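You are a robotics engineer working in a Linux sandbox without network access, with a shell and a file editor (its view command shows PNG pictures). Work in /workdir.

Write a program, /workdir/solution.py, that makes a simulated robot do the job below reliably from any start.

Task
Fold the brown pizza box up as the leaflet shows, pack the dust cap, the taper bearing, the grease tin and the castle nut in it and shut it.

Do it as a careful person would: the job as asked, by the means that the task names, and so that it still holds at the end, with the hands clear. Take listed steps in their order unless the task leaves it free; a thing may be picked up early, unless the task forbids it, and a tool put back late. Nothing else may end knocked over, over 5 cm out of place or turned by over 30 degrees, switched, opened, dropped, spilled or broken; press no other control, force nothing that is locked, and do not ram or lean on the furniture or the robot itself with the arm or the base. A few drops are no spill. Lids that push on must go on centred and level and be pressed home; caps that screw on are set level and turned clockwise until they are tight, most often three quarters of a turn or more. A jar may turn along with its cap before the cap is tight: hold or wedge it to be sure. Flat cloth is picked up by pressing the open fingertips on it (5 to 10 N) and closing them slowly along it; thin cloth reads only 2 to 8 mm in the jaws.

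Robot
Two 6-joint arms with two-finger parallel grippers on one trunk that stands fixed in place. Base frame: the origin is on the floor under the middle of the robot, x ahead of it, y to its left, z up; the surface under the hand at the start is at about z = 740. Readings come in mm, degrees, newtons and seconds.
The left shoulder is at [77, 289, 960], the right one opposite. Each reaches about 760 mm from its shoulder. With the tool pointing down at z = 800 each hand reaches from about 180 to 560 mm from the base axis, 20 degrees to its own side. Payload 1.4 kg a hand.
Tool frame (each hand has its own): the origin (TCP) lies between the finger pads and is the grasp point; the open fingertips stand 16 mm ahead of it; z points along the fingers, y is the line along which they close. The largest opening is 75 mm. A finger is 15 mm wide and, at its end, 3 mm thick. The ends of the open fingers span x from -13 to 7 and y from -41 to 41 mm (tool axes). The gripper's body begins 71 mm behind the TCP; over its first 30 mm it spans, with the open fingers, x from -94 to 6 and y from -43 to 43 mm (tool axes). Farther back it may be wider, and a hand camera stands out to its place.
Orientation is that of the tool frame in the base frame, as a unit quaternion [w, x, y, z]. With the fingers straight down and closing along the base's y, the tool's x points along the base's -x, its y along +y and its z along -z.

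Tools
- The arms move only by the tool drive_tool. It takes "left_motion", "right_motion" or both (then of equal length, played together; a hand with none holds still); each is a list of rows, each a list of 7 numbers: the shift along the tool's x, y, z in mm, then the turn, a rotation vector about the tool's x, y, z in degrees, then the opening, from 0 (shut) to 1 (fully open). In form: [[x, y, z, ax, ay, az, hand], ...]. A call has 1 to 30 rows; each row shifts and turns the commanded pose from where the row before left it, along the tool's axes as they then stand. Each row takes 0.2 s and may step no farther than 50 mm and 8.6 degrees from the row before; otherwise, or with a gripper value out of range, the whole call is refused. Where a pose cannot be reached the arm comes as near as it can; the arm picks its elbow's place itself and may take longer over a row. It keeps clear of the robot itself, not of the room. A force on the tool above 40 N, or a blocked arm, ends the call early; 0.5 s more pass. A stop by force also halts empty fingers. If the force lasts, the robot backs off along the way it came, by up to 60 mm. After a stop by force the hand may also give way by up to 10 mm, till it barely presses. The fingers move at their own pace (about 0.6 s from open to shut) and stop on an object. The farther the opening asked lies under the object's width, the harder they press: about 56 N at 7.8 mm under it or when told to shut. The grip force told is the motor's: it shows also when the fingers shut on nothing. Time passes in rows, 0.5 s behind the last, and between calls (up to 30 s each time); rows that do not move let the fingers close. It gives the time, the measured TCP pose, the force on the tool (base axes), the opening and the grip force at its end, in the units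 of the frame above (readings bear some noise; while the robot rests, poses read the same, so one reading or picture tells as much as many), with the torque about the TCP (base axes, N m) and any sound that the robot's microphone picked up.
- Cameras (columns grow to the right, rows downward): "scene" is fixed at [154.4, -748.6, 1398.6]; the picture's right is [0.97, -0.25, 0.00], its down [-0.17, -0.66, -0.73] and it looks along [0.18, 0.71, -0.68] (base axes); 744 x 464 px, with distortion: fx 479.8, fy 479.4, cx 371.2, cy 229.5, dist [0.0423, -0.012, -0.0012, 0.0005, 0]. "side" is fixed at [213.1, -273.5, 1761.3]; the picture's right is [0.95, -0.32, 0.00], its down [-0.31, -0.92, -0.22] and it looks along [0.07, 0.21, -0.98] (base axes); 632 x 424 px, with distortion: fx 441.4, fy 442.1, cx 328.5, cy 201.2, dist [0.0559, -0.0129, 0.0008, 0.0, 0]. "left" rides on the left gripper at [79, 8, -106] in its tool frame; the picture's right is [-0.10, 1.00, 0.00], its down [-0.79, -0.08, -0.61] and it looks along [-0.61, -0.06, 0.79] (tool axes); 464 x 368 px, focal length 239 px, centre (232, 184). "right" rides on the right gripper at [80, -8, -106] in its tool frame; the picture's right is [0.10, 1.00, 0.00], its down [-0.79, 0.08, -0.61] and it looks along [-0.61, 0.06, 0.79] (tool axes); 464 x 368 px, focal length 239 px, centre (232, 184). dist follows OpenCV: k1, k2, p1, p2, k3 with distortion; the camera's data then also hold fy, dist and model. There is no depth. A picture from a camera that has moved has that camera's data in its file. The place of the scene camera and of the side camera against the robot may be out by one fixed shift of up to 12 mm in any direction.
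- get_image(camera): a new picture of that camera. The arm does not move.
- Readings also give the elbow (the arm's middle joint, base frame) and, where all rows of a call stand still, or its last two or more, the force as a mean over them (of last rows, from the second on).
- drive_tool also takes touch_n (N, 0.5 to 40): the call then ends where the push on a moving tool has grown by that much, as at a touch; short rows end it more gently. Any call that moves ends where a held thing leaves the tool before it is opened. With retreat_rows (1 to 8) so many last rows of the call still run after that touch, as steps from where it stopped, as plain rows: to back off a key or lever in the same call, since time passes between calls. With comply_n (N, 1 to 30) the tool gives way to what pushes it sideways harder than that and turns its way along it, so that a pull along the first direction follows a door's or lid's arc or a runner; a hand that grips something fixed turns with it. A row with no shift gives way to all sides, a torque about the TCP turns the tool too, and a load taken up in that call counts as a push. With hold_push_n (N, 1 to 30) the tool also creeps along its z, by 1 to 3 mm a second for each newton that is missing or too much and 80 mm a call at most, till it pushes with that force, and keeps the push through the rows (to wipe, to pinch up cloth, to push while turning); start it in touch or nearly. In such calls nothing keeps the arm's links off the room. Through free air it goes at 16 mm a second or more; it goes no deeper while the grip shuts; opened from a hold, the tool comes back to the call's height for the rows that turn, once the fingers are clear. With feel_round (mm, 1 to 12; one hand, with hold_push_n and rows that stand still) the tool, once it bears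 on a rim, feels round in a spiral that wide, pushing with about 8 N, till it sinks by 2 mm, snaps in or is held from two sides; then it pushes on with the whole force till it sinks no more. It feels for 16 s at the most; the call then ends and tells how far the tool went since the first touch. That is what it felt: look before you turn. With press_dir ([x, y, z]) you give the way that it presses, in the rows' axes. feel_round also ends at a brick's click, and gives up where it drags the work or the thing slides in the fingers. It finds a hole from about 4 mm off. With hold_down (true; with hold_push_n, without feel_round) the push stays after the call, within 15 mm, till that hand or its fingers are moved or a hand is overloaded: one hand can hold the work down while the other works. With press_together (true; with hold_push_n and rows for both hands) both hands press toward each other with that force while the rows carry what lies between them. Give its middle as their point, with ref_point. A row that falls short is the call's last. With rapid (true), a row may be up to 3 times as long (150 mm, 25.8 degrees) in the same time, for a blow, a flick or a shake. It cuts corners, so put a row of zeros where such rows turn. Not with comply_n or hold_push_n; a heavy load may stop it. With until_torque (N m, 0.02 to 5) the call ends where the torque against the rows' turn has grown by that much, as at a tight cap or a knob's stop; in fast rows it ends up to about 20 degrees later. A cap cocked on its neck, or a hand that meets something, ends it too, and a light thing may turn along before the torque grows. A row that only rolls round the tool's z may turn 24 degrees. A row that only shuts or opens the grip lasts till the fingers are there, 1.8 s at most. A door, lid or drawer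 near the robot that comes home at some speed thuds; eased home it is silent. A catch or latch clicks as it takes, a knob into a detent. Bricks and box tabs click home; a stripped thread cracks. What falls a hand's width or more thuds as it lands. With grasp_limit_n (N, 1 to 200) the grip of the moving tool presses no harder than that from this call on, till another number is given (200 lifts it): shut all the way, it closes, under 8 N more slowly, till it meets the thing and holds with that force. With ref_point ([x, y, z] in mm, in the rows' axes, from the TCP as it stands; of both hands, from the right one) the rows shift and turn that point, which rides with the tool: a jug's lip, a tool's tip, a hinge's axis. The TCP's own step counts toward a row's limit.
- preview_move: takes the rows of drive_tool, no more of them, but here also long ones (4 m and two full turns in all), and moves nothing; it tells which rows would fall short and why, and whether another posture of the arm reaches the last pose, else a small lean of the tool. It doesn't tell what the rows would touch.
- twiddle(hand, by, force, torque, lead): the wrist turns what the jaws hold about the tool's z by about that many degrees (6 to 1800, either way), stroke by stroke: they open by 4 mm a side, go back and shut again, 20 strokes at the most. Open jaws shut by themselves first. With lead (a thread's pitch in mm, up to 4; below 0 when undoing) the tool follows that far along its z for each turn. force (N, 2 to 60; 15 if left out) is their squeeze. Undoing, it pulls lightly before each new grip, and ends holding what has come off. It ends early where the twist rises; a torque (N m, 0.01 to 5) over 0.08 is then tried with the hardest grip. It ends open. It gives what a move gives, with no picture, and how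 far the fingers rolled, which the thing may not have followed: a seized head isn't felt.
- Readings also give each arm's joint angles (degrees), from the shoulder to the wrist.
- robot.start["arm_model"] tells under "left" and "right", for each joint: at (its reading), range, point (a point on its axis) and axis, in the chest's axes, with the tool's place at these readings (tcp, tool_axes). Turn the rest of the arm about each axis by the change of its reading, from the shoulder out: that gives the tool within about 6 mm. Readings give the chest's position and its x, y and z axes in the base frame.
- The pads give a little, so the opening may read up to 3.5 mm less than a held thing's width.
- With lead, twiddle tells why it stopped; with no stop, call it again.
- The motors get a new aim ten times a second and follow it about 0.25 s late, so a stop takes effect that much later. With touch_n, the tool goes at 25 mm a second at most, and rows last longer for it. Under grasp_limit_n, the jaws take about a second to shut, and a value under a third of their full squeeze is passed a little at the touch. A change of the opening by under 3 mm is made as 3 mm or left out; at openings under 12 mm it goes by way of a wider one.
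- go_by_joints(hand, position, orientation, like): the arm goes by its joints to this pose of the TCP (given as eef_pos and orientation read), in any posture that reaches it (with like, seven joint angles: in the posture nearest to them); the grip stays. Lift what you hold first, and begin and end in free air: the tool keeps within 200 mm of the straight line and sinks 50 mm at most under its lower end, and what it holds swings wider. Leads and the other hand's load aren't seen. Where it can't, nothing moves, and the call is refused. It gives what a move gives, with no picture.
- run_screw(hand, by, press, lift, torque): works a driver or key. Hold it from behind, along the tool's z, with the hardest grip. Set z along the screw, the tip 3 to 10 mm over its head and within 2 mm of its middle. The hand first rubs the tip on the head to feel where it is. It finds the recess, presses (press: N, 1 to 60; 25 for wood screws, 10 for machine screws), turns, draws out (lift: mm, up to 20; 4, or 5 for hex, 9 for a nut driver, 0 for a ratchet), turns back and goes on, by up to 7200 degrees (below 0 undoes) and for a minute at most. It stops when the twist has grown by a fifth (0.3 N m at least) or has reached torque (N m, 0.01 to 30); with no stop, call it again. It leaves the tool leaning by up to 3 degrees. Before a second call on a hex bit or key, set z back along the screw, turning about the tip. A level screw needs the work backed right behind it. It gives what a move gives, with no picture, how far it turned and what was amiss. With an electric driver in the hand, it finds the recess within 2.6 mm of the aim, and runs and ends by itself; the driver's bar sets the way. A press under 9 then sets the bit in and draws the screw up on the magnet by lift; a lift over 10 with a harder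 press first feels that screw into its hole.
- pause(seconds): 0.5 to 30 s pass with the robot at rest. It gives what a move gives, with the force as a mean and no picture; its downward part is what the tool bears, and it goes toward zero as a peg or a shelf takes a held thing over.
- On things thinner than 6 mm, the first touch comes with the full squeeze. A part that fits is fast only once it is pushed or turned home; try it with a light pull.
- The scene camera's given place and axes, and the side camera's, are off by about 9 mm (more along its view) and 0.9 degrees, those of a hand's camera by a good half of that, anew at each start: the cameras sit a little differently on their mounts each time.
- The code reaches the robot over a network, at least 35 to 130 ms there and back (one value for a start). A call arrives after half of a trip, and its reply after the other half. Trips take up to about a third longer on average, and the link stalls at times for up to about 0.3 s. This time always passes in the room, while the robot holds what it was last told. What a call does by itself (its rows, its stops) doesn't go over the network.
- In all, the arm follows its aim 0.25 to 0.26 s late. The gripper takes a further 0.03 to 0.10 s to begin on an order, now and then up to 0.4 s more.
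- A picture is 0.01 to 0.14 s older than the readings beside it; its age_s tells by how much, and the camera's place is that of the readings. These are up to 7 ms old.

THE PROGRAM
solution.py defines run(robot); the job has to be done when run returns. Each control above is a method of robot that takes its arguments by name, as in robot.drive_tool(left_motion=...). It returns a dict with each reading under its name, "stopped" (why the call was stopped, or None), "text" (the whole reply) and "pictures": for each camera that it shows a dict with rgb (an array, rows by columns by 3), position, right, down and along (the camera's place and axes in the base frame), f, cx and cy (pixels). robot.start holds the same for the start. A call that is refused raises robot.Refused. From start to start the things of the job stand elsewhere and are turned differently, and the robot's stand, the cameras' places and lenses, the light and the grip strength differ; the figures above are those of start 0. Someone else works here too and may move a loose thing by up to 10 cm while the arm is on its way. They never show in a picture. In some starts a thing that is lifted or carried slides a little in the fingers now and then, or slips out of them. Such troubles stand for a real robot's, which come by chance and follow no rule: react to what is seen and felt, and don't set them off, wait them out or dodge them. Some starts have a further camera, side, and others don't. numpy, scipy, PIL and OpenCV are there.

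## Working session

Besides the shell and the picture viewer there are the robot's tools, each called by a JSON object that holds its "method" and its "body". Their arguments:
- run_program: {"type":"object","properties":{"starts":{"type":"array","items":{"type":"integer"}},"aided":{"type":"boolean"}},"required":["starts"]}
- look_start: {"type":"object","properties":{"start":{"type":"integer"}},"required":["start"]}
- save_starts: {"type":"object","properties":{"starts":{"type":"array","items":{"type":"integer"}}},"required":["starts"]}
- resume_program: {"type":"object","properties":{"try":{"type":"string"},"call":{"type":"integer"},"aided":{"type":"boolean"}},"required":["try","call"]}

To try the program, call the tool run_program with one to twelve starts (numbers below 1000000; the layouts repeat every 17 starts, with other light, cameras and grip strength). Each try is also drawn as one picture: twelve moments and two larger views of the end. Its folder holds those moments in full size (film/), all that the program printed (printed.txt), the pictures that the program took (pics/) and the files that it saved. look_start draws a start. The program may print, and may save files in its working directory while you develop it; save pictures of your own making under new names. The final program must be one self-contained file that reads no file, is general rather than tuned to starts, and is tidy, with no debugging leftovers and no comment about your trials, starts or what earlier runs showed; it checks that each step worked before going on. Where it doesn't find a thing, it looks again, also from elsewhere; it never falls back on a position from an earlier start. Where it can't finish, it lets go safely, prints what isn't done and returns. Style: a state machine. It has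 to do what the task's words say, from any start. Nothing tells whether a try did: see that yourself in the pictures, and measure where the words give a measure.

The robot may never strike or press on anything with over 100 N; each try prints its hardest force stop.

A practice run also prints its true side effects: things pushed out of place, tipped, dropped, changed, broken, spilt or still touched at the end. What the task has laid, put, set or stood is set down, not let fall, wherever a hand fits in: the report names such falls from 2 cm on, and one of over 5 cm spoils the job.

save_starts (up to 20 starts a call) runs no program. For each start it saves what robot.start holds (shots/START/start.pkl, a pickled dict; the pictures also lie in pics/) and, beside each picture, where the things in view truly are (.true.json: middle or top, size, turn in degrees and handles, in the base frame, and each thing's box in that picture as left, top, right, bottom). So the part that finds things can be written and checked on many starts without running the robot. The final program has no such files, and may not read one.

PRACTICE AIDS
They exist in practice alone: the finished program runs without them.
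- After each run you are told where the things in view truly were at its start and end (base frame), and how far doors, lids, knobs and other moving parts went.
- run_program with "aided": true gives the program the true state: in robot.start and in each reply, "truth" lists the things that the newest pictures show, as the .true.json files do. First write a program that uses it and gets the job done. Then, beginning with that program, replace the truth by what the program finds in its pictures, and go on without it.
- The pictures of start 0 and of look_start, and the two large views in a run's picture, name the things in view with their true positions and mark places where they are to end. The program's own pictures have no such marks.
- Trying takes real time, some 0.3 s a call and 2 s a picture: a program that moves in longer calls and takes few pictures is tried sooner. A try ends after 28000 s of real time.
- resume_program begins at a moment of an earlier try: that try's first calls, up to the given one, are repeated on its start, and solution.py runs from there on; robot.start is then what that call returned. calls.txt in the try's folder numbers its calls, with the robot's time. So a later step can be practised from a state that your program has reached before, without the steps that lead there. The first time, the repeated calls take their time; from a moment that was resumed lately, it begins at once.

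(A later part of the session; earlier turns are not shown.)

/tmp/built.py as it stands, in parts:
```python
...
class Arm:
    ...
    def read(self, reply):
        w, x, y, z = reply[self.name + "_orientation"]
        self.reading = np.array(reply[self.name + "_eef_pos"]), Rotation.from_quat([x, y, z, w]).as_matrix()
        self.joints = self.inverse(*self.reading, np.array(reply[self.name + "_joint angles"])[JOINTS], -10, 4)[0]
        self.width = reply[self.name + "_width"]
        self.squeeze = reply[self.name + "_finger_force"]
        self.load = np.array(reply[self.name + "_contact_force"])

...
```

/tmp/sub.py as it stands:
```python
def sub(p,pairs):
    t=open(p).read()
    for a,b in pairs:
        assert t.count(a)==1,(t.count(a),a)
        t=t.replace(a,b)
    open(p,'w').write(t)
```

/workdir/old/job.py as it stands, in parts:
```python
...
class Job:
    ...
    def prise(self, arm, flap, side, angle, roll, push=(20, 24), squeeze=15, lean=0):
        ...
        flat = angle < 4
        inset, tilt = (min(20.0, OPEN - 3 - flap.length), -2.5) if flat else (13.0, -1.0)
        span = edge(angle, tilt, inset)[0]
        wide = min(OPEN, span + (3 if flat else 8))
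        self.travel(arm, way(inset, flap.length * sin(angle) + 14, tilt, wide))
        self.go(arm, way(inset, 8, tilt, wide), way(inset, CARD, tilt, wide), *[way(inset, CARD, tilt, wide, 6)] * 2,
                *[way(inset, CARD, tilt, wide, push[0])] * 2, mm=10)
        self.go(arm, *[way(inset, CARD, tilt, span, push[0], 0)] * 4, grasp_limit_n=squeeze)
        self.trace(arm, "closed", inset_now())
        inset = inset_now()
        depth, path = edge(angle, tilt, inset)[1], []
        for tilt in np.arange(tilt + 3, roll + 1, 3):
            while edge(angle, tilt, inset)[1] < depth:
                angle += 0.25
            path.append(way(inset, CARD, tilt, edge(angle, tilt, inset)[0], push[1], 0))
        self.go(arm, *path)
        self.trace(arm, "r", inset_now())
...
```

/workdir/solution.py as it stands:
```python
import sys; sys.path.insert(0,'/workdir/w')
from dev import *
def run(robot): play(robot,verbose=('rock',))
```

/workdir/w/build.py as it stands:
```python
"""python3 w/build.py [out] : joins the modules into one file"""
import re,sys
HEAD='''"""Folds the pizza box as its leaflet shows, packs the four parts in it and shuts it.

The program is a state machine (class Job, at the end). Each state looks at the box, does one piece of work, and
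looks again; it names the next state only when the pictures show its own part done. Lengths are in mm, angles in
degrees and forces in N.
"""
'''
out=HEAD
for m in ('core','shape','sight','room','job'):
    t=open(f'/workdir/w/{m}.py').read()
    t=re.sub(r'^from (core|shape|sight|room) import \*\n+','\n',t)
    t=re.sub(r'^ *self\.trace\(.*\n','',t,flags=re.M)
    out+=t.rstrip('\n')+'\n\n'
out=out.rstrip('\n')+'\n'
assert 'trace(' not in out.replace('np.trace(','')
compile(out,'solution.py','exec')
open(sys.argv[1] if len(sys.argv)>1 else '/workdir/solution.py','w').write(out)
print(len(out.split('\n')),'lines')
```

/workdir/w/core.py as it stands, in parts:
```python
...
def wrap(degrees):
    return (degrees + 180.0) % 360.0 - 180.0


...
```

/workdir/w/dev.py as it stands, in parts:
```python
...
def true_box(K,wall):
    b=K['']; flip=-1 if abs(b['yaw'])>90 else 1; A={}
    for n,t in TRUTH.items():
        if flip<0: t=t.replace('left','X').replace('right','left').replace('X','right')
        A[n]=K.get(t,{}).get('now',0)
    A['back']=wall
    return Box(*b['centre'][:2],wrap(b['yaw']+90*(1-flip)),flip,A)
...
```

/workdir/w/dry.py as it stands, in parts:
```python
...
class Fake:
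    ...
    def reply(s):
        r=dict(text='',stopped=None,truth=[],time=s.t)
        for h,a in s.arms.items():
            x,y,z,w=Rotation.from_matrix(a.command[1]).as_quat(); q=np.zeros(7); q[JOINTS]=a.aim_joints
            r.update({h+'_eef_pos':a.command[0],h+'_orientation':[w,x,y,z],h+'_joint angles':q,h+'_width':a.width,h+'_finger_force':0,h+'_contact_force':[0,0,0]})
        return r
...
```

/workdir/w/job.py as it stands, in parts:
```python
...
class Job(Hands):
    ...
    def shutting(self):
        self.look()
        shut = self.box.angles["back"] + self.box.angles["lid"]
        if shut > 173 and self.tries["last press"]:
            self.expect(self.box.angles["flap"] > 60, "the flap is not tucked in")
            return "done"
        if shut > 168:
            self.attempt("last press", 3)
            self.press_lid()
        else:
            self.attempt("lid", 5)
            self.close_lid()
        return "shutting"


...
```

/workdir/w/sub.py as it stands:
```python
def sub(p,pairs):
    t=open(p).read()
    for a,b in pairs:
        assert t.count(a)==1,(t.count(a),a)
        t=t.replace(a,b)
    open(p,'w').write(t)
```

```bash
cd /workdir; sed -n 860,1170p /tmp/built.py
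```

```text
    for group in sorted(map(np.array, groups), key=lambda group: -group[:, 2].sum()):
        x, y, _, tone, red, busy = np.average(group, 0, group[:, 2])
        colour = "red" if red > 0.08 + 0.12 * tone else "brass" if tone > 0.72 else "steel"
        things.append((colour, vec(x, y, TABLE), busy))
    return things


# ------------------------------------------------------- moving and looking

PARTS = {"dust cap": "steel", "taper bearing": "steel", "grease tin": "red", "castle nut": "brass"}

# Views of the table for the left hand: the camera's x and y, those of the place it faces, and the hand's heading.
SURVEY = ((190, 200, 290, 200, -0.7), (360, 200, 580, 200, -0.7), (360, 320, 690, 220, -0.7), (360, 320, 690, 420, -0.7),
          (190, 320, 410, 320, 0))
SECOND_SURVEY = ((190, 80, 290, 80, -0.7), (360, 200, 690, 100, -0.7), (360, 320, 690, 320, 0), (190, 440, 290, 440, 0.7),
                 (190, 200, 410, 300, -0.7))


def wall_points(ys, feet, lean, top):
    return np.array([(foot + lean * height, y, TABLE + height) for y, foot in zip(ys, feet) for height in range(0, top, 12)])


def first_best(choices, merit, enough):
    """The first choice whose merit is enough, or else the best."""
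    best = None
    for choice in choices:
        value = merit(choice)
        if value >= enough:
            return choice
        best = (value, choice) if best is None or value > best[0] else best
    return best[1]


class Worker:
    """Knows what is in the room, gets the hands about in it, and looks at it."""

    def __init__(self, robot):
        self.robot, self.body = robot, Body(robot)
        self.calibration = Calibration(self.body.arms)
        self.box, self.doubts, self.locked, self.measured = None, {}, (), False
        self.parts, self.pictures = {}, []
        self.edge = self.table = self.not_table = None
        self.wall = wall_points(np.arange(-700, 700, 12), np.full(120, 530), 0.33, 270)  # kept off until the table is mapped

    @staticmethod
    def expect(holds, otherwise):
        if not holds:
            raise Trouble(otherwise)

    # ---- the box's frame
    @property
    def front(self):
        """The arm on the side of the front wall."""
        return self.body.arms[self.box.flip > 0]

    @property
    def rear(self):
        return self.body.other(self.front)

    def at(self, u, v, w=0.0):
        return self.box.point(vec(u, v, w))

    def held(self, z, x):
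        return axes(self.box.direction(z), self.box.direction(x))

    def leaning(self, side, lean, outward=(0, 0, 0), tilt=0.0):
        """Tool axes for a hand that leans to its camera's side, and tilts outward."""
        return self.held(-UP - vec(*side) * tan(lean) - vec(*outward) * tan(tilt) / cos(lean), side)

    # ---- moving
    def go(self, arm, *ways, **options):
        self.body.move({arm: list(ways)}, **options)

    def obstacles(self, box=True, but=None):
        """Points on the things that a hand must keep clear of."""
        held = [arm.holds for arm in self.body.arms]
        parts = [place + vec(24 * cos(a), 24 * sin(a), 18) for name, place in self.parts.items()
                 if name != but and name not in held for a in range(0, 360, 30)]
        return cKDTree(np.vstack([self.wall, *parts, *([self.box.cloud()] if self.box and box else [])]))

    def gap(self, arm, ways, obstacles):
        """How near the hand comes, along waypoints, to the obstacles or the other hand."""
        other = self.body.other(arm)
        theirs, joints, least = other.balls(other.aim, other.aim_joints)[0], arm.aim_joints * vec(1, 1, 1, 1, 1, 0), 99.0
        for way in ways:
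            balls, joints = arm.balls(way, joints)
            apart = np.linalg.norm(balls[:, None, :3] - theirs[:, :3], axis=2) - theirs[:, 3]
            least = min(least, (np.minimum(obstacles.query(balls[:, :3])[0], apart.min(1)) - balls[:, 3]).min())
        return least

    def route(self, arm, way, clear):
        """Up, across and down to a waypoint, as low as is safe, if need be by way of the hand's resting place."""
        start, obstacles, best = arm.aim.but(force=NO_FORCE), self.obstacles(), (-np.inf, [])
        for stops in ([], [self.rest(arm)]):
            for more_up, more_down in ((0, 0), (30, 30), (90, 0), (0, 90), (70, 70), (120, 120), (170, 170)):
                lifted = start.but(UP * max(0.0, TABLE + clear + more_up - start.tip[2]))
                above = way.but(UP * max(0.0, TABLE + clear + more_down - way.tip[2]))
                legs = [lifted, *stops, above]
                path = [lifted, *[step.but(grip=way.grip) for a, b in zip(legs, legs[1:]) for step in arm.swing(a, b)]]
                safety = min(3 * arm.leeway(path[1:]), self.gap(arm, path[1:-1], obstacles), 12.0)
                if safety > best[0] + 0.5:
                    best = safety, path
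                if safety == 12.0:
                    break
            if best[0] > 6:
                break
        self.expect(best[0] > 0, f"the {arm.name} hand finds no free way to {way.tip.round()}")
        above = best[1][-1].tip[2] - way.tip[2]
        return best[1] + [way.but(UP * min(above, 12.0)), way.but(pace=4)] * bool(above > 0)

    def travel(self, arm, way, clear=70.0):
        self.go(arm, *self.route(arm, way, clear))

    def rest(self, arm):
        return Way(vec(290, arm.side * 340, TABLE + 200), axes(-UP, vec(-1, 0.5 * arm.side, 0)), arm.aim.grip)

    def resting(self, arm):
        return norm(arm.aim.tip - self.rest(arm).tip) < 5

    def park(self, *arms):
        """Bring the given hands, or all empty ones, to their resting places."""
        for arm in arms or [arm for arm in self.body.arms if not arm.holds]:
            if not self.resting(arm):
                self.travel(arm, self.rest(arm).but(grip=0))

    # ---- looking
    def picture(self, camera):
        """A new picture from a hand's camera, or from a fixed one given by its name."""
        arm = None if isinstance(camera, str) else camera
        name = arm.name if arm else camera
        picture = Picture(self.robot.get_image(camera=name)["pictures"][name], arm)
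        if arm:
            other = self.body.other(arm)
            picture.hide(other.balls(other.now, other.joints)[0])
        return picture

    def view(self, arm, target, *choices, aside=26):
        """A picture of target, which lies aside degrees off the fingers' direction. Each choice is a place for the
        camera and the side of the hand that it is on; the first is taken for which there is room, or one near it."""
        ways, obstacles = [], self.obstacles()
        for nearer, inward in ((0, 0), (20, 0), (-25, 0), (0, 40), (45, 0), (0, 80), (45, 80), (0, 140), (45, 140), (45, 200)):
            for eye, side in choices:
                eye = eye + inward * unit((arm.points[0] - eye) * LEVEL)
                sight = unit(target - eye)
                outward = unit(side - sight * (side @ sight))
                turn = axes(sight * cos(aside) + outward * sin(aside), outward)
                ways.append(Way(eye + nearer * sight - turn @ arm.mount[0], turn, 0))
        return self.picture_from(arm, first_best(ways, lambda way: min(3 * arm.leeway([way]), self.gap(arm, [way], obstacles)), 20))

    def picture_from(self, arm, way):
        self.go(arm, *self.route(arm, way, 70.0), way, way)
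        return self.picture(arm)

    def find_blank(self):
        """Search all pictures for the flat blank, whichever way its lid points."""
        self.park()
        cameras = [name for name in ("scene", "side") if name in self.robot.start["pictures"]]
        pictures = [self.picture(camera) for camera in cameras]
        for views in (SURVEY[:1], SECOND_SURVEY[:2]):
            pictures += self.survey(views)
            box, score, _ = max((spot_blank(pictures, flip) for flip in (1, -1)), key=lambda found: found[2])
            if score > 0.4:
                return box
        raise Trouble("the blank is not to be seen")

    def varied_views(self, arm, count, margin):
        """Poses as varied as those of the work, from which the hand's camera sees much of the blank."""
        chance, obstacles, ways = np.random.default_rng(int(self.body.reply["time"])), self.obstacles(), []
        lens = Picture(self.robot.start["pictures"][arm.name], arm)
        for _ in range(4000):
            tip = vec(chance.uniform(260, 460), arm.side * chance.uniform(-90, 300), TABLE + chance.uniform(50 + margin, 200))
            heading = arm.side * chance.uniform(-45, 110)
            way = Way(tip, axes(vec(*chance.uniform(-0.7, 0.7, 2), -1), vec(-cos(heading), sin(heading), 0)), 0)
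            if 3 * arm.leeway([way]) < margin or self.gap(arm, [way], obstacles) < margin:
                continue
            lens.eye, lens.turn = way.tip + way.turn @ arm.mount[0], way.turn @ arm.mount[1]
            if np.isfinite(lens.sample(lens.tone, lens.project(self.box.outline(lens.eye)[2])[None])).sum() > 130:
                ways.append(way)
            if len(ways) == count:
                break
        return sorted(ways, key=lambda way: way.turn[1, 0] * arm.side)

    def calibrate(self, count, margin):
        """Show each camera the flat blank from several poses; the first arm looks again last, in case the blank was
        moved meanwhile."""
        first, second = self.body.arms
        self.park()
        self.calibration.begin(self.box)
        added = []
        for arm, views in ((first, count - 2), (second, count), (first, 2)):
            for way in self.varied_views(arm, views, margin):
                added.append(self.calibration.add(arm, self.picture_from(arm, way)))
                self.box = self.calibration.places[-1].changed({})
                for each in self.body.arms:
                    each.aim = Way(*each.true_pose(each.aim_joints), each.aim.grip)
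            self.park(arm)
        good = self.calibration.solve()[len(self.calibration.views) - sum(added):] < 3
        agreed = good.sum() >= max(1.4 * count, 0.85 * len(good)) and any(added[-2:]) and good[-1]
        if not agreed:
            self.calibration.forget()
        self.expect(agreed, "the views of the blank do not agree")
        self.measured = True

    def survey(self, views):
        """Pictures of the table from both hands."""
        pictures = []
        for arm in self.body.arms:
            pictures += [self.view(arm, vec(to_x, arm.side * to_y, TABLE),
                                   (vec(x, arm.side * y, TABLE + 370), vec(-1, arm.side * heading, 0)))
                         for x, y, to_x, to_y, heading in views]
            self.park(arm)
        return pictures

    def things(self, pictures, low=(130, -640), high=(780, 640)):
        return gather([spot for picture in pictures for spot in spot_parts(picture, self.box, low, high)])

    def find_parts(self):
        """Find the four parts, the table's near edge, and what stands at its back."""
        pictures = []
        for views in (SURVEY, SECOND_SURVEY):
            pictures += self.survey(views)
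            things, parts = self.things(pictures), {}
            for colour in set(PARTS.values()):
                names = [name for name in PARTS if PARTS[name] == colour]
                alike = sorted([thing for thing in things if thing[0] == colour][:len(names)], key=lambda thing: thing[2])
                parts.update({name: thing[1] for name, thing in zip(names, alike)})
            if len(parts) == len(PARTS):
                self.parts = parts
                return self.map_table(pictures)
        raise Trouble("not all four parts are to be seen")

    def map_table(self, pictures):
        points = grid((90, -720), (900, 720), 6, TABLE)
        bare = np.any([np.abs(picture.sample(picture.tone, picture.plan_view(points, 2))) < TABLE_TONE
                       for picture in pictures], 0)
        first = (bare.mean(1) > 0.3).argmax()
        bare |= cKDTree(self.box.cloud()).query(points)[0] < 16
        bare |= cKDTree(list(self.parts.values())).query(points)[0] < 54
        bare = ndimage.binary_closing(bare, iterations=2)
        bare[:first] = False
        feet = points[first + 40 + bare[first + 40:].argmin(0), 0, 0]
        inside, broad = np.abs(points[0, :, 1]) < 600, ndimage.grey_closing(feet, 45)
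        narrow = inside & (feet < broad - 20)
        self.edge, self.not_table = points[first, 0, 0] + 8, cKDTree(points[~bare])
        self.wall = np.vstack([wall_points(points[0, inside, 1], broad[inside], 0.33, 270),
                               *wall_points(points[0, narrow, 1], feet[narrow], 0, 150)])
        rim = np.c_[np.minimum(feet[inside] - 15, 700), points[0, inside, 1:]]
        self.table = np.vstack([rim, rim[::-1] * vec(0, 1, 1) + vec(self.edge + 10, 0, 0)])

    def sight_part(self, name, pictures, reach):
        """Tells whether the pictures show the part within reach of where it was, and notes its place."""
        was, others = self.parts[name], [place for other, place in self.parts.items() if other != name]
        low, high = np.maximum(was[:2] - reach, (self.edge - 60, -700)), np.minimum(was[:2] + reach, (800, 700))
        for colour, place, _ in self.things(pictures, low, high):
            likely = colour == PARTS[name] or norm(place - was) < 25 or self.box.contains(place, 10)
            if likely and all(norm(place - other) > 35 for other in others):
                self.parts[name] = place
                return True
        return False

    def worked(self, angles=()):
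        """Note the angles at which creases should be left; they and the box's place are to be measured again."""
        self.doubts = {**{name: self.box.angles[name] for name in angles}, **self.doubts}
        self.box.angles.update(angles)
        self.measured = False

    def box_views(self):
        """For each view: the arm, the camera's place, and the place it faces."""
        raised = self.box.angles["back"] + self.box.angles["lid"]
        if 3 < raised < 160:
            along_lid = vec(130, 30) + 400 * slope(np.clip(raised + 3, 44, 66))
            return [(self.rear, (-190, 200, 320), (0, 200, 80)), (self.rear, (-130, 410, 320), (0, 190, 80)),
                    (self.rear, (20, *along_lid), (0, 200, 90)), (self.front, (-80, -220, 300), (0, 40, 30))]
        return [(self.front, (40, -240, 280), (0, -50, 20)), (self.front, (-130, -200, 290), (0, -50, 20)),
                (self.rear, (-110, 220, 290), (0, 20, 20)), (self.rear, (40, 240, 270), (0, 0, 20))]

    def look(self):
        """Measure where the box lies and how far its creases are bent."""
        for _ in range(3):
            if self.measured:
                return
            pictures = [self.picture(arm) for arm in self.body.arms if arm.holds]
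            free = sorted((arm for arm in self.body.arms if not arm.holds), key=self.resting)
            for other in free[1:]:
                self.park(other)
            for arm in free:
                pictures += [self.view(arm, self.at(*target), (self.at(*eye), self.at(*eye[:2]) - self.at(*target[:2])))
                             for hand, eye, target in self.box_views() if hand is arm]
                self.park(arm)
            self.measure(pictures)
        self.expect(self.measured, "the box is not as expected")

    def measure(self, pictures):
        self.pictures, sighting = pictures, Sighting(pictures, self.table)
        box = sighting.measure(self.box, self.doubts, self.locked)
        if sighting.share(box) < 0.85:
            found = max((search(self.box, picture, 130, 40, 10) for picture in pictures), key=lambda found: found[1])[0]
            box = max(box, sighting.measure(found, self.doubts, self.locked), key=sighting.share)
        self.measured = sighting.share(box) > 0.8 and norm(box.centre - self.box.centre) < 45
        self.box = box
        if self.measured:
            self.doubts = {}
        else:
            self.worked({name: angle for name, angle in box.angles.items() if name not in self.locked})


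# ---------------------------------------------------------------- handwork

FRONTWARD, REARWARD, NEARWARD = (0, -1, 0), (0, 1, 0), (-1, 0, 0)
SIDES = {"near": -1, "far": 1}
WALL = 51.0
```

```bash
cd /workdir; python3 - <<'E'
exec(open('/workdir/w/sub.py').read())
sub('/workdir/w/job.py',[('''        if shut > 173 and self.tries["last press"]:''','''        if self.tries["last press"] and shut > 174.5 - 1.5 * self.tries["last press"]:''')])
E
python3 w/build.py && python3 - <<'E'
import ast,re,collections
src=open('/workdir/solution.py').read()
t=ast.parse(src)
names=collections.Counter(re.findall(r'[A-Za-z_]\w*',src))
print('once:',[n.name for n in ast.walk(t) if isinstance(n,(ast.FunctionDef,ast.ClassDef)) and names[n.name]<2])
for f in ast.walk(t):
    if isinstance(f,ast.FunctionDef):
        st={n.id for n in ast.walk(f) if isinstance(n,ast.Name) and isinstance(n.ctx,ast.Store)}|{a.arg for a in f.args.args}
        ld={n.id for n in ast.walk(f) if isinstance(n,ast.Name) and isinstance(n.ctx,ast.Load)}
        u=st-ld-{'_','self'}
        if u: print(f.name,u)
attrs_s={n.attr for n in ast.walk(t) if isinstance(n,ast.Attribute) and isinstance(n.ctx,ast.Store)}
attrs_l={n.attr for n in ast.walk(t) if isinstance(n,ast.Attribute) and isinstance(n.ctx,ast.Load)}
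print('attrs unused',attrs_s-attrs_l)
top={n.id for s in t.body if isinstance(s,ast.Assign) for n in ast.walk(s) if isinstance(n,ast.Name) and isinstance(n.ctx,ast.Store)}
print('consts',[n for n in top if names[n]<2])
print(max(map(len,src.split('\n'))))
E
```

```text
2010 lines
once: ['wrap']
frame {'phase'}
attrs unused {'squeeze'}
consts []
140
```

```bash
cd /workdir; grep -n "wrap(\|\.squeeze" w/dev.py w/dry.py w/reg.py w/test_look.py w/job.py w/room.py w/sight.py w/core.py; cat w/dev.py
```

```text
w/dev.py:13:    return Box(*b['centre'][:2],wrap(b['yaw']+90*(1-flip)),flip,A)
w/job.py:151:        self.trace(arm, f"closed{arm.squeeze:.0f}", inset_now())
w/job.py:159:        self.trace(arm, f"rolled{arm.squeeze:.0f}", inset_now())
w/core.py:73:def wrap(degrees):
w/core.py:213:        self.squeeze = reply[self.name + "_finger_force"]
"""development harness: records pictures with truth, prints states"""
import pickle, os, traceback, time
from job import *
np.set_printoptions(precision=1,suppress=True,linewidth=200)
TRUTH={'near':'left side','far':'right side','near wing':'left lid wing','far wing':'right lid wing','flap':'lid flap','near front ear':'left front ear','far front ear':'right front ear','near back ear':'left back ear','far back ear':'right back ear','front':'front wall','top':'wall top','inner':'inner wall','back':'back wall','lid':'lid'}
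SHORT={'near':'N','far':'F','near wing':'nw','far wing':'fw','flap':'fl','near front ear':'nf','far front ear':'ff','near back ear':'nb','far back ear':'fb','front':'W','top':'T','inner':'I','back':'B','lid':'L'}
def true_box(K,wall):
    b=K['']; flip=-1 if abs(b['yaw'])>90 else 1; A={}
    for n,t in TRUTH.items():
        if flip<0: t=t.replace('left','X').replace('right','left').replace('X','right')
        A[n]=K.get(t,{}).get('now',0)
    A['back']=wall
    return Box(*b['centre'][:2],wrap(b['yaw']+90*(1-flip)),flip,A)
class Spy:
    def __init__(s,r): s.r=r; s.start=r.start; s.K={}; s.n=0; s.wall=0; s.upd(r.start); s.Refused=r.Refused; s.shots=[]; s.looks=[]; s.points={}; s.tag=''; s.job=None
    def upd(s,r):
        new={t['name'].replace('brown pizza box','').strip():t for t in r.get('truth',[])}; s.K.update(new); s.fresh=set(new)
        if '' in new:
            b=new['']; loc=lambda p:rotation(-UP*b['yaw'])@(np.array(p)-b['centre'])
            lid=s.K.get('lid',{}).get('now',0); x=vec(51+168*cos(lid),168*sin(lid))
            if 'back wall' in new: s.wall=new['back wall']['now']
            elif 'pivot' in new.get('lid',{}): p=loc(new['lid']['pivot']); s.wall=float(np.degrees(np.arctan2(p[2],p[1]-89)))
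            elif 'pivot' in new.get('lid flap',{}): p=loc(new['lid flap']['pivot']); s.wall=float(np.degrees(np.arctan2(p[2],p[1]-89)-np.arctan2(x[1],x[0])))
    def truth(s): return true_box(s.K,s.wall) if '' in s.K else None
    def __getattr__(s,k):
        def f(**kw):
            r=getattr(s.r,k)(**kw); s.n+=1; s.upd(r)
            if k=='get_image' and 'pictures' in r:
                c=kw['camera']; s.shots.append(dict(n=s.n,tag=s.tag,cam=c,shot=r['pictures'][c],reply={a:b for a,b in s.job.body.reply.items() if a not in('pictures','text','truth')},K=dict(s.K),wall=s.wall,errors={a.name:a.errors for a in s.job.body.arms},box=s.job.box and (*s.job.box.centre[:2],s.job.box.yaw,s.job.box.flip,dict(s.job.box.angles))))
            for l in r['text'].split('\n'):
                if any(w in l for w in('sound','click','heard','leant','thud')): print('>'+l[:60],end=' ')
            return r
        return f
import builtins,job as _job
_job.print=lambda x: builtins.print('\n!'+re.sub(r' \(the readings.*|; the commanded.*|the force on the tool passed its limit','',x)[:170],end=' ')
class Dev(Job):
    """true angles if s.cheat; checkpoints at each state"""
    cheat=True; until=None; verbose=(); PATIENCE=4
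    def trace(s,arm,tag='',x=0):
        if s.state in s.verbose or 'all' in s.verbose or any(tag.startswith(v) for v in s.verbose): print(f'{tag}({x:.0f} w{arm.width:.0f} F{arm.load[2]:.0f})',end=' ')
    def measure(s,pictures):
        T=s.robot.truth(); doubts=dict(s.doubts); e=dict(n=s.robot.n,count=len(pictures),prior=(*s.box.centre[:2],s.box.yaw,s.box.flip,dict(s.box.angles)),doubts=doubts,locked=s.locked,table=s.table,state=s.state,K=dict(s.robot.K),wall=s.robot.wall); s.robot.looks.append(e)
        Job.measure(s,pictures); box=s.box; e['result']=(*box.centre[:2],box.yaw,box.flip,dict(box.angles)); out=[f'[{s.robot.n}'+'?'*(not s.measured)]
        if not doubts or 'pose' in s.verbose: out+=[*box.centre[:2].round().astype(int),round(box.yaw)]
        if T:
            g=s.gauge(box,T); names=[n for n in T.angles if (n in doubts and (abs(T.angles[n])>3 or abs(box.angles[n])>3)) or abs(T.angles[n]-box.angles[n])>4]
            if max(abs(g[0]),abs(g[1]),2*abs(g[2]))>2.9: out.append('e%.0f,%.0f,%.1f'%g)
            out+=[f'{SHORT[n]}{T.angles[n]:.0f}'+(f'{box.angles[n]-T.angles[n]:+.0f}' if abs(box.angles[n]-T.angles[n])>1.9 else '') for n in names]
        else: out+=[f'{SHORT[n]}{box.angles[n]:.0f}' for n in doubts]
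        print(*out,end='] '); s.checkpoint()
    def gauge(s,box,T):
        if s.ref is None: return 0,0,0
        B,R=s.ref; return (*(B.local(box.centre)-R.local(T.centre))[:2],box.yaw-B.yaw-T.yaw+R.yaw)
    def calibrate(s,*a):
        s.robot.tag='cal'; Job.calibrate(s,*a); s.robot.tag=''; T=s.robot.truth(); print(f'cal{len(s.calibration.views)}',end=' ')
        if T: s.ref=s.box.changed({}),T
    def find_parts(s):
        s.robot.tag='survey'; Job.find_parts(s); s.robot.tag=''; print('edge',round(s.edge),'foot',round(s.wall[:,0].min()),*[s.perr(n) for n in PARTS],end=' ')
    def perr(s,n):
        if s.ref is None or n not in s.robot.K: return ''
        B,R=s.ref; return n.split()[1][:3]+'%.0f,%.0f'%tuple((B.local(s.parts[n])-R.local(np.array(s.robot.K[n]['centre'])))[:2])
    def locate(s,n):
        s.robot.tag='part'; Job.locate(s,n); s.robot.tag=''; print(s.perr(n),end=' ')
    def checkpoint(s):
        r=s.robot; s.robot=s.body.robot=None; keep={k:v for k,v in s.__dict__.items() if k not in s.STATES}; keep['pictures']=[]; keep.pop('setbacks')
        r.points[r.n]=pickle.dumps((keep,s.state,r.K,r.wall)); s.robot=s.body.robot=r
    def wrapped(s,name):
        def f():
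            if name!=s.state: print(f'\n#{s.robot.n} {name} t{s.body.reply["time"]:.0f}',end=' ',flush=True)
            s.state=name
            if name==s.until: return 'done'
            s.checkpoint()
            return getattr(type(s),name)(s)
        return f
def play(robot,resume=None,cls=None,state=None,**opts):
    """resume=(run,call)"""
    spy=Spy(robot); cls=cls or Dev; first='finding'
    if resume:
        D=load(resume[0]); j=cls.__new__(cls); keep,first,spy.K,spy.wall=pickle.loads(D['points'][resume[1]]); j.__dict__.update(keep); spy.n=resume[1]; spy.start=D['start']; j.robot=j.body.robot=spy
        for k in('cheat','until','verbose'): j.__dict__.pop(k,None)
    else: j=cls(spy); j.ref=None; j.last={}
    j.setbacks=(Trouble,robot.Refused)
    j.__dict__.update(opts); j.state=None; spy.job=j; t=time.process_time()
    for name in j.STATES: setattr(j,name,j.wrapped(name))
    try: j.run(state or first)
    except Exception as e: print('\nERR',repr(e)[:300],[(f.name,f.lineno) for f in traceback.extract_tb(e.__traceback__)][1:])
    print(f'\nend #{spy.n} t{j.body.reply["time"]:.0f} cpu{time.process_time()-t:.0f}')
    for e in spy.shots: e['shot']=dict(e['shot'])
    pickle.dump(dict(start=spy.start,shots=spy.shots,looks=spy.looks,points=spy.points),open('shots.pkl','wb'))
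def load(run):
    import glob
    return pickle.load(open(glob.glob(f'/workdir/runs/{run:03d}_*/shots.pkl' if isinstance(run,int) else f'/workdir/runs/{run}/shots.pkl')[0],'rb'))
def picture(D,e,errors=None):
    if e['cam'] in('scene','side'): return Picture(e['shot'])
    a=Arm(D['start'],e['cam']); a.errors=(errors or e['errors'])[e['cam']]; a.read(e['reply']); P=Picture(e['shot'],a)
    b=Arm(D['start'],'left' if e['cam']=='right' else 'right'); b.errors=(errors or e['errors'])[b.name]; b.read(e['reply']); P.hide(b.balls(b.now,b.joints)[0]); return P
```

```bash
cd /workdir; python3 - <<'E'
exec(open('/workdir/w/sub.py').read())
sub('/workdir/w/core.py',[('''def wrap(degrees):
    return (degrees + 180.0) % 360.0 - 180.0


''',''),('''        self.squeeze = reply[self.name + "_finger_force"]
''','')])
sub('/workdir/w/job.py',[('f"closed{arm.squeeze:.0f}"','"closed"'),('f"rolled{arm.squeeze:.0f}"','"rolled"')])
sub('/workdir/w/dev.py',[("def true_box(K,wall):","def wrap(d): return (d+180.0)%360.0-180.0\ndef true_box(K,wall):")])
E
export OMP_NUM_THREADS=1 OPENBLAS_NUM_THREADS=1
python3 w/build.py && cp solution.py w/built_079.py && head -20 solution.py && tail -5 solution.py && grep -c "workdir\|open(" solution.py; cd /tmp && python3 -c "
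import importlib.util as u
s=u.spec_from_file_location('s','/workdir/solution.py'); m=u.module_from_spec(s); s.loader.exec_module(m); print('ok',m.run)"
```

```text
2005 lines
"""Folds the pizza box as its leaflet shows, packs the four parts in it and shuts it.

The program is a state machine (class Job, at the end). Each state looks at the box, does one piece of work, and
looks again; it names the next state only when the pictures show its own part done. Lengths are in mm, angles in
degrees and forces in N.
"""
import re
from collections import Counter

import numpy as np
import cv2
from scipy import ndimage
from scipy.spatial import cKDTree
from scipy.spatial.transform import Rotation

# ---------------------------------------------------------------- geometry

UP = np.array([0.0, 0.0, 1.0])
LEVEL = np.array([1.0, 1.0, 0.0])

        return "shutting"


def run(robot):
    Job(robot).run()
0
ok <function run at 0x7f70f2c42de0>
```

{"method": "run_program", "body": {"starts": [34,35,36,38], "aided": false}}

```text
start 34: the program ran to its end; ended at 1610 s after 675 calls; force stops 0; side effects: none; picture: runs/079_start34/film.png
truly, at the start (base frame, mm): brown pizza box middle [449.0, -31.0, 741.0], turned 13.0 degrees; dust cap middle [270.0, -410.0, 749.0], turned 45.0 degrees; brown pizza box inside top [449.0, -29.0, 743.0], turned 13.0 degrees; taper bearing middle [244.0, -315.0, 749.0], turned 17.0 degrees; grease tin middle [298.0, 372.0, 749.0], turned -105.0 degrees; castle nut middle [219.0, 212.0, 749.0], turned -19.0 degrees; brown pizza box left lid wing middle [300.0, 167.0, 741.0], turned to 0.0 degrees (shut 90.0, open 0.0); brown pizza box left front ear middle [369.0, -168.0, 741.0], turned to -0.0 degrees (shut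 90.0, open 0.0); brown pizza box left back ear middle [316.0, 55.0, 741.0], turned to 0.0 degrees (shut 90.0, open 0.0); brown pizza box lid middle [397.0, 187.0, 741.0], turned to 0.0 degrees (shut 90.0, open 0.0); brown pizza box back wall middle [423.0, 81.0, 741.0], turned to -0.0 degrees (shut 90.0, open 0.0); brown pizza box wall top middle [482.0, -171.0, 741.0], turned to -0.0 degrees (shut 90.0, open 0.0); brown pizza box inner wall middle [489.0, -199.0, 741.0], turned to 0.0 degrees (shut 90.0, open 0.0); brown pizza box front wall middle [476.0, -143.0, 741.0], turned to -0.0 degrees (shut 90.0, open 0.0); brown pizza box left side middle [343.0, -56.0, 741.0], turned to 0.0 degrees (shut 90.0, open 0.0); brown pizza box lid flap middle [373.0, 289.0, 741.0], turned to 0.0 degrees (shut 90.0, open 0.0)
truly, at the end (base frame, mm): brown pizza box middle [383.0, -181.0, 741.0], turned -6.0 degrees; dust cap middle [414.0, -222.0, 752.0], turned -129.0 degrees; brown pizza box inside top [384.0, -179.0, 743.0], turned -6.0 degrees; taper bearing middle [347.0, -211.0, 752.0], turned 50.0 degrees; grease tin middle [422.0, -155.0, 753.0], turned 69.0 degrees; castle nut middle [353.0, -143.0, 752.0], turned -54.0 degrees; brown pizza box wall top middle [375.0, -266.0, 793.0], turned to 88.8 degrees (shut 90.0, open 0.0); brown pizza box left front ear middle [320.0, -261.0, 767.0], turned to 89.6 degrees (shut 90.0, open 0.0); brown pizza box front wall middle [375.0, -269.0, 767.0], turned to 89.4 degrees (shut 90.0, open 0.0); brown pizza box lid flap middle [376.0, -258.0, 771.0], turned to 87.2 degrees (shut 90.0, open 0.0); brown pizza box inner wall middle [375.0, -262.0, 767.0], turned to 90.4 degrees (shut 90.0, open 0.0); brown pizza box right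 front ear middle [430.0, -272.0, 767.0], turned to 89.6 degrees (shut 90.0, open 0.0); brown pizza box lid middle [384.0, -173.0, 792.0], turned to 92.5 degrees (shut 90.0, open 0.0); brown pizza box left lid wing middle [304.0, -169.0, 773.0], turned to 88.5 degrees (shut 90.0, open 0.0); brown pizza box left side middle [300.0, -172.0, 767.0], turned to 89.3 degrees (shut 90.0, open 0.0); brown pizza box right lid wing middle [464.0, -185.0, 773.0], turned to 87.8 degrees (shut 90.0, open 0.0)
truly, parts that move: brown pizza box left lid wing turns from 90 (shut) to 0 (open) degrees: 0 at the start, 0 to 157.6 on the way, 88.5 at the end; brown pizza box left front ear turns from 90 (shut) to 0 (open) degrees: -0 at the start, -72.3 to 152.3 on the way, 89.6 at the end; brown pizza box left back ear turns from 90 (shut) to 0 (open) degrees: 0 at the start, -71.3 to 152 on the way, 89.5 at the end; brown pizza box lid turns from 90 (shut) to 0 (open) degrees: 0 at the start, -1 to 92.5 on the way, 92.5 at the end; brown pizza box back wall turns from 90 (shut) to 0 (open) degrees: -0 at the start, -2.2 to 90.5 on the way, 87.5 at the end; brown pizza box wall top turns from 90 (shut) to 0 (open) degrees: -0 at the start, -0 to 98 on the way, 88.8 at the end; brown pizza box inner wall turns from 90 (shut) to 0 (open) degrees: 0 at the start, 0 to 103.9 on the way, 90.4 at the end; brown pizza box front wall turns from 90 (shut) to 0 (open) degrees: -0 at the start, -0.1 to 90.6 on the way, 89.4 at the end
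The box is folded, packed and shut.

start 35: the program ran to its end; ended at 1576 s after 668 calls; force stops 0; side effects: none; picture: runs/079_start35/film.png
truly, at the start (base frame, mm): brown pizza box middle [509.0, 107.0, 741.0], turned -22.0 degrees; dust cap middle [426.0, -381.0, 749.0], turned 60.0 degrees; brown pizza box inside top [510.0, 108.0, 743.0], turned -22.0 degrees; taper bearing middle [372.0, -290.0, 749.0], turned -95.0 degrees; grease tin middle [276.0, 409.0, 749.0], turned -59.0 degrees; castle nut middle [406.0, 390.0, 749.0], turned 60.0 degrees; brown pizza box left side middle [408.0, 148.0, 741.0], turned to 0.0 degrees (shut 90.0, open 0.0); brown pizza box left back ear middle [451.0, 254.0, 741.0], turned to 0.0 degrees (shut 90.0, open 0.0); brown pizza box inner wall middle [444.0, -53.0, 741.0], turned to -0.0 degrees (shut 90.0, open 0.0); brown pizza box left front ear middle [364.0, 42.0, 741.0], turned to -0.0 degrees (shut 90.0, open 0.0); brown pizza box wall top middle [455.0, -26.0, 741.0], turned to -0.0 degrees (shut 90.0, open 0.0); brown pizza box front wall middle [466.0, 0.0, 741.0], turned to -0.0 degrees (shut 90.0, open 0.0); brown pizza box back wall middle [553.0, 213.0, 741.0], turned to -0.0 degrees (shut 90.0, open 0.0); brown pizza box left lid wing middle [504.0, 355.0, 741.0], turned to 0.0 degrees (shut 90.0, open 0.0); brown pizza box right front ear middle [567.0, -41.0, 741.0], turned to -0.0 degrees (shut 90.0, open 0.0); brown pizza box lid middle [594.0, 314.0, 741.0], turned to 0.0 degrees (shut 90.0, open 0.0)
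truly, at the end (base frame, mm): brown pizza box middle [397.0, -62.0, 741.0], turned -3.0 degrees; dust cap middle [425.0, -95.0, 752.0], turned -168.0 degrees; brown pizza box inside top [398.0, -60.0, 743.0], turned -3.0 degrees; taper bearing middle [364.0, -95.0, 752.0], turned -64.0 degrees; grease tin middle [434.0, -21.0, 753.0], turned 90.0 degrees; brown pizza box wall top middle [393.0, -148.0, 793.0], turned to 90.1 degrees (shut 90.0, open 0.0); brown pizza box left front ear middle [338.0, -145.0, 767.0], turned to 89.6 degrees (shut 90.0, open 0.0); brown pizza box front wall middle [393.0, -151.0, 767.0], turned to 89.4 degrees (shut 90.0, open 0.0); brown pizza box inner wall middle [393.0, -144.0, 767.0], turned to 89.1 degrees (shut 90.0, open 0.0); brown pizza box lid flap middle [393.0, -140.0, 772.0], turned to 87.3 degrees (shut 90.0, open 0.0); brown pizza box right front ear middle [447.0, -151.0, 767.0], turned to 89.6 degrees (shut 90.0, open 0.0); brown pizza box left side middle [313.0, -57.0, 767.0], turned to 89.6 degrees (shut 90.0, open 0.0); brown pizza box left lid wing middle [318.0, -54.0, 773.0], turned to 90.6 degrees (shut 90.0, open 0.0); brown pizza box lid middle [398.0, -55.0, 793.0], turned to 92.3 degrees (shut 90.0, open 0.0); brown pizza box left back ear middle [346.0, 27.0, 767.0], turned to 89.4 degrees (shut 90.0, open 0.0); brown pizza box right lid wing middle [477.0, -62.0, 773.0], turned to 90.9 degrees (shut 90.0, open 0.0)
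truly, parts that move: brown pizza box left side turns from 90 (shut) to 0 (open) degrees: 0 at the start, 0 to 159 on the way, 89.6 at the end; brown pizza box left back ear turns from 90 (shut) to 0 (open) degrees: 0 at the start, -72.1 to 152 on the way, 89.4 at the end; brown pizza box inner wall turns from 90 (shut) to 0 (open) degrees: -0 at the start, -0 to 100.4 on the way, 89.1 at the end; brown pizza box left front ear turns from 90 (shut) to 0 (open) degrees: -0 at the start, -72.4 to 152 on the way, 89.6 at the end; brown pizza box wall top turns from 90 (shut) to 0 (open) degrees: -0 at the start, -0 to 98.1 on the way, 90.1 at the end; brown pizza box front wall turns from 90 (shut) to 0 (open) degrees: -0 at the start, -1.9 to 90.5 on the way, 89.4 at the end; brown pizza box back wall turns from 90 (shut) to 0 (open) degrees: -0 at the start, -2.2 to 90.5 on the way, 87.5 at the end; brown pizza box left lid wing turns from 90 (shut) to 0 (open) degrees: 0 at the start, 0 to 157.8 on the way, 90.6 at the end
The box is folded, packed and shut.

start 36: the program ran to its end; ended at 1343 s after 544 calls; force stops 0; side effects: none; picture: runs/079_start36/film.png
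truly, at the start (base frame, mm): brown pizza box middle [309.0, 12.0, 741.0], turned 7.0 degrees; dust cap middle [198.0, -262.0, 749.0], turned -176.0 degrees; brown pizza box inside top [309.0, 13.0, 743.0], turned 7.0 degrees; taper bearing middle [291.0, -305.0, 749.0], turned -65.0 degrees; grease tin middle [280.0, 434.0, 749.0], turned 55.0 degrees; castle nut middle [410.0, 352.0, 749.0], turned 17.0 degrees; brown pizza box back wall middle [296.0, 126.0, 741.0], turned to -0.0 degrees (shut 90.0, open 0.0); brown pizza box left front ear middle [214.0, -115.0, 741.0], turned to -0.0 degrees (shut 90.0, open 0.0); brown pizza box front wall middle [322.0, -102.0, 741.0], turned to -0.0 degrees (shut 90.0, open 0.0); brown pizza box wall top middle [326.0, -131.0, 741.0], turned to -0.0 degrees (shut 90.0, open 0.0); brown pizza box lid middle [283.0, 234.0, 741.0], turned to 0.0 degrees (shut 90.0, open 0.0); brown pizza box inner wall middle [329.0, -159.0, 741.0], turned to -0.0 degrees (shut 90.0, open 0.0); brown pizza box right back ear middle [404.0, 138.0, 741.0], turned to 0.0 degrees (shut 90.0, open 0.0); brown pizza box left side middle [200.0, -1.0, 741.0], turned to 0.0 degrees (shut 90.0, open 0.0); brown pizza box left back ear middle [187.0, 112.0, 741.0], turned to 0.0 degrees (shut 90.0, open 0.0); brown pizza box right lid wing middle [381.0, 249.0, 741.0], turned to 0.0 degrees (shut 90.0, open 0.0)
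truly, at the end (base frame, mm): brown pizza box middle [378.0, -56.0, 741.0], turned 2.0 degrees; dust cap middle [370.0, -414.0, 749.0], turned 176.0 degrees; brown pizza box inside top [378.0, -54.0, 743.0], turned 2.0 degrees; taper bearing middle [286.0, -449.0, 749.0], turned 168.0 degrees; grease tin middle [280.0, 434.0, 749.0], turned 55.0 degrees; castle nut middle [377.0, 411.0, 749.0], turned 28.0 degrees; brown pizza box lid flap middle [366.0, 266.0, 792.0], turned to 1.1 degrees (shut 90.0, open 0.0); brown pizza box wall top middle [381.0, -142.0, 793.0], turned to 88.1 degrees (shut 90.0, open 0.0); brown pizza box left lid wing middle [271.0, 165.0, 765.0], turned to 0.1 degrees (shut 90.0, open 0.0); brown pizza box left front ear middle [326.0, -144.0, 767.0], turned to 89.6 degrees (shut 90.0, open 0.0); brown pizza box lid middle [370.0, 165.0, 764.0], turned to 13.6 degrees (shut 90.0, open 0.0); brown pizza box front wall middle [382.0, -145.0, 767.0], turned to 89.4 degrees (shut 90.0, open 0.0); brown pizza box inner wall middle [381.0, -138.0, 768.0], turned to 91.1 degrees (shut 90.0, open 0.0); brown pizza box right front ear middle [436.0, -140.0, 767.0], turned to 89.6 degrees (shut 90.0, open 0.0); brown pizza box right lid wing middle [469.0, 172.0, 766.0], turned to 1.2 degrees (shut 90.0, open 0.0); brown pizza box left side middle [294.0, -59.0, 767.0], turned to 89.2 degrees (shut 90.0, open 0.0)
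truly, parts that move: brown pizza box back wall turns from 90 (shut) to 0 (open) degrees: -0 at the start, -2.2 to 14.4 on the way, 1.3 at the end; brown pizza box left front ear turns from 90 (shut) to 0 (open) degrees: -0 at the start, -74.9 to 152.4 on the way, 89.6 at the end; brown pizza box front wall turns from 90 (shut) to 0 (open) degrees: -0 at the start, -0 to 90.6 on the way, 89.4 at the end; brown pizza box wall top turns from 90 (shut) to 0 (open) degrees: -0 at the start, -0 to 98.2 on the way, 88.1 at the end; brown pizza box lid turns from 90 (shut) to 0 (open) degrees: 0 at the start, -0.9 to 13.7 on the way, 13.6 at the end; brown pizza box inner wall turns from 90 (shut) to 0 (open) degrees: -0 at the start, -0 to 101.5 on the way, 91.1 at the end; brown pizza box right back ear turns from 90 (shut) to 0 (open) degrees: 0 at the start, -75.4 to 152.1 on the way, 88 at the end; brown pizza box left side turns from 90 (shut) to 0 (open) degrees: 0 at the start, 0 to 159.8 on the way, 89.2 at the end
clearing: stopped in row 4 (right hand): the held thing left the tool; the commanded pose is now the measured one
back_wall: 4 tries at the back wall have failed
Not done: fold the back wall up, fold the wings in, fold the flap in, pack the parts, shut the lid.

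start 38: the program ran to its end; ended at 1581 s after 672 calls; force stops 0; side effects: none; picture: runs/079_start38/film.png
truly, at the start (base frame, mm): brown pizza box middle [456.0, -7.0, 741.0], turned -154.0 degrees; dust cap middle [431.0, -377.0, 749.0], turned -32.0 degrees; brown pizza box inside top [457.0, -8.0, 743.0], turned -154.0 degrees; taper bearing middle [329.0, -306.0, 749.0], turned -135.0 degrees; grease tin middle [431.0, 392.0, 749.0], turned -56.0 degrees; castle nut middle [329.0, 240.0, 749.0], turned 177.0 degrees; brown pizza box inner wall middle [381.0, 148.0, 741.0], turned to 0.0 degrees (shut 90.0, open 0.0); brown pizza box right back ear middle [407.0, -157.0, 741.0], turned to 0.0 degrees (shut 90.0, open 0.0); brown pizza box right front ear middle [307.0, 49.0, 741.0], turned to -0.0 degrees (shut 90.0, open 0.0); brown pizza box wall top middle [393.0, 123.0, 741.0], turned to -0.0 degrees (shut 90.0, open 0.0); brown pizza box front wall middle [406.0, 97.0, 741.0], turned to -0.0 degrees (shut 90.0, open 0.0); brown pizza box right side middle [357.0, -55.0, 741.0], turned to 0.0 degrees (shut 90.0, open 0.0); brown pizza box right lid wing middle [466.0, -255.0, 741.0], turned to 0.0 degrees (shut 90.0, open 0.0); brown pizza box back wall middle [506.0, -110.0, 741.0], turned to -0.0 degrees (shut 90.0, open 0.0); brown pizza box left front ear middle [504.0, 144.0, 741.0], turned to -0.0 degrees (shut 90.0, open 0.0); brown pizza box lid middle [554.0, -209.0, 741.0], turned to 0.0 degrees (shut 90.0, open 0.0)
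truly, at the end (base frame, mm): brown pizza box middle [376.0, 53.0, 741.0], turned -179.0 degrees; dust cap middle [407.0, 15.0, 752.0], turned 124.0 degrees; brown pizza box inside top [376.0, 51.0, 743.0], turned -179.0 degrees; taper bearing middle [342.0, 12.0, 752.0], turned -133.0 degrees; grease tin middle [407.0, 88.0, 753.0], turned 169.0 degrees; castle nut middle [344.0, 83.0, 752.0], turned 152.0 degrees; brown pizza box wall top middle [374.0, 139.0, 792.0], turned to 92.5 degrees (shut 90.0, open 0.0); brown pizza box right front ear middle [320.0, 137.0, 767.0], turned to 89.6 degrees (shut 90.0, open 0.0); brown pizza box front wall middle [374.0, 142.0, 767.0], turned to 89.5 degrees (shut 90.0, open 0.0); brown pizza box inner wall middle [374.0, 135.0, 767.0], turned to 86.7 degrees (shut 90.0, open 0.0); brown pizza box lid flap middle [374.0, 130.0, 771.0], turned to 87.1 degrees (shut 90.0, open 0.0); brown pizza box left front ear middle [429.0, 139.0, 767.0], turned to 89.6 degrees (shut 90.0, open 0.0); brown pizza box right side middle [292.0, 51.0, 767.0], turned to 90.5 degrees (shut 90.0, open 0.0); brown pizza box right lid wing middle [296.0, 47.0, 772.0], turned to 89.1 degrees (shut 90.0, open 0.0); brown pizza box lid middle [376.0, 45.0, 792.0], turned to 92.6 degrees (shut 90.0, open 0.0); brown pizza box right back ear middle [322.0, -34.0, 767.0], turned to 89.5 degrees (shut 90.0, open 0.0)
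truly, parts that move: brown pizza box inner wall turns from 90 (shut) to 0 (open) degrees: 0 at the start, 0 to 99.7 on the way, 86.7 at the end; brown pizza box right back ear turns from 90 (shut) to 0 (open) degrees: 0 at the start, -74.2 to 152.6 on the way, 89.5 at the end; brown pizza box right front ear turns from 90 (shut) to 0 (open) degrees: -0 at the start, -74.2 to 151.6 on the way, 89.6 at the end; brown pizza box wall top turns from 90 (shut) to 0 (open) degrees: -0 at the start, -0 to 98.3 on the way, 92.5 at the end; brown pizza box front wall turns from 90 (shut) to 0 (open) degrees: -0 at the start, -0.5 to 90.6 on the way, 89.5 at the end; brown pizza box right side turns from 90 (shut) to 0 (open) degrees: 0 at the start, 0 to 159.6 on the way, 90.5 at the end; brown pizza box right lid wing turns from 90 (shut) to 0 (open) degrees: 0 at the start, 0 to 155.2 on the way, 89.1 at the end; brown pizza box back wall turns from 90 (shut) to 0 (open) degrees: -0 at the start, -1.3 to 90.5 on the way, 87.5 at the end
The box is folded, packed and shut.
```

```bash
cd /workdir; ls runs/079_start36 runs/079_start36/film; ls runs/079_start36/pics | tail -30; wc runs/079_start36/calls.txt; tail -n 110 runs/079_start36/calls.txt | cut -c1-200
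```

```text
runs/079_start36:
calls.txt
film
film.png
pics
printed.txt
solution.py

runs/079_start36/film:
00_0s.png
01_35s.png
02_87s.png
03_134s.png
04_217s.png
05_304s.png
06_478s.png
07_663s.png
08_832s.png
09_974s.png
10_1199s.png
11_1343s.png
542_left.json
542_left.png
544_left.json
544_left.png
546_left.json
546_left.png
558_right.json
558_right.png
560_left.json
560_left.png
562_left.json
562_left.png
564_left.json
564_left.png
575_right.json
575_right.png
577_left.json
577_left.png
580_left.json
580_left.png
582_left.json
582_left.png
593_right.json
593_right.png
595_left.json
595_left.png
597_left.json
597_left.png
599_left.json
599_left.png
  544  2176 12283 runs/079_start36/calls.txt
435 1003.8 s get_image
436 1005.9 s drive_tool
437 1016.6 s drive_tool
438 1018.3 s drive_tool
439 1020.0 s drive_tool
440 1021.0 s drive_tool
441 1022.1 s drive_tool
442 1026.4 s drive_tool
443 1030.5 s drive_tool
444 1032.9 s drive_tool
445 1034.8 s drive_tool
446 1036.2 s drive_tool
447 1038.2 s drive_tool
448 1039.5 s drive_tool
449 1040.5 s drive_tool
450 1042.4 s drive_tool
451 1046.3 s drive_tool
452 1050.7 s drive_tool
453 1054.4 s drive_tool
454 1056.8 s drive_tool
455 1059.5 s drive_tool
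456 1065.4 s drive_tool
457 1070.7 s drive_tool
458 1072.9 s drive_tool
459 1075.0 s drive_tool
460 1077.2 s drive_tool
461 1077.3 s get_image
462 1080.6 s drive_tool
463 1080.7 s get_image
464 1083.0 s drive_tool
465 1086.9 s drive_tool
466 1087.0 s get_image
467 1089.9 s drive_tool
468 1090.0 s get_image
469 1094.9 s drive_tool
470 1099.3 s drive_tool
471 1101.9 s drive_tool
472 1102.8 s drive_tool
473 1104.2 s drive_tool
474 1108.9 s drive_tool
475 1110.2 s drive_tool
476 1111.7 s drive_tool
477 1118.4 s drive_tool
478 1125.0 s drive_tool
479 1127.5 s drive_tool
480 1132.1 s pause
481 1137.6 s drive_tool
482 1139.6 s drive_tool
483 1139.8 s get_image
484 1145.1 s drive_tool
485 1145.2 s get_image
486 1148.5 s drive_tool
487 1148.7 s get_image
488 1151.5 s drive_tool
489 1151.7 s get_image
490 1155.0 s drive_tool
491 1162.4 s drive_tool
492 1167.1 s drive_tool
493 1168.4 s drive_tool
494 1175.1 s drive_tool
495 1181.8 s drive_tool
496 1186.4 s drive_tool
497 1191.1 s pause
498 1196.5 s drive_tool
499 1198.5 s drive_tool
500 1198.7 s get_image
501 1203.6 s drive_tool
502 1203.7 s get_image
503 1207.0 s drive_tool
504 1207.2 s get_image
505 1210.3 s drive_tool
506 1210.4 s get_image
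507 1212.7 s drive_tool
508 1220.2 s drive_tool
509 1224.9 s drive_tool
510 1226.2 s drive_tool
511 1232.8 s drive_tool
512 1239.5 s drive_tool
513 1244.1 s drive_tool
514 1248.7 s pause
515 1254.2 s drive_tool
516 1256.2 s drive_tool
517 1256.4 s get_image
518 1261.3 s drive_tool
519 1261.5 s get_image
520 1264.8 s drive_tool
521 1264.9 s get_image
522 1268.0 s drive_tool
523 1268.2 s get_image
524 1270.5 s drive_tool
525 1277.8 s drive_tool
526 1282.5 s drive_tool
527 1283.8 s drive_tool
528 1290.5 s drive_tool
529 1297.2 s drive_tool
530 1302.4 s drive_tool
531 1307.1 s pause
532 1312.7 s drive_tool
533 1314.8 s drive_tool
534 1314.9 s get_image
535 1320.0 s drive_tool
536 1320.2 s get_image
537 1323.5 s drive_tool
538 1323.6 s get_image
539 1326.7 s drive_tool
540 1326.8 s get_image
541 1329.1 s drive_tool
542 1336.6 s drive_tool
543 1339.8 s drive_tool
544 1342.7 s drive_tool
```

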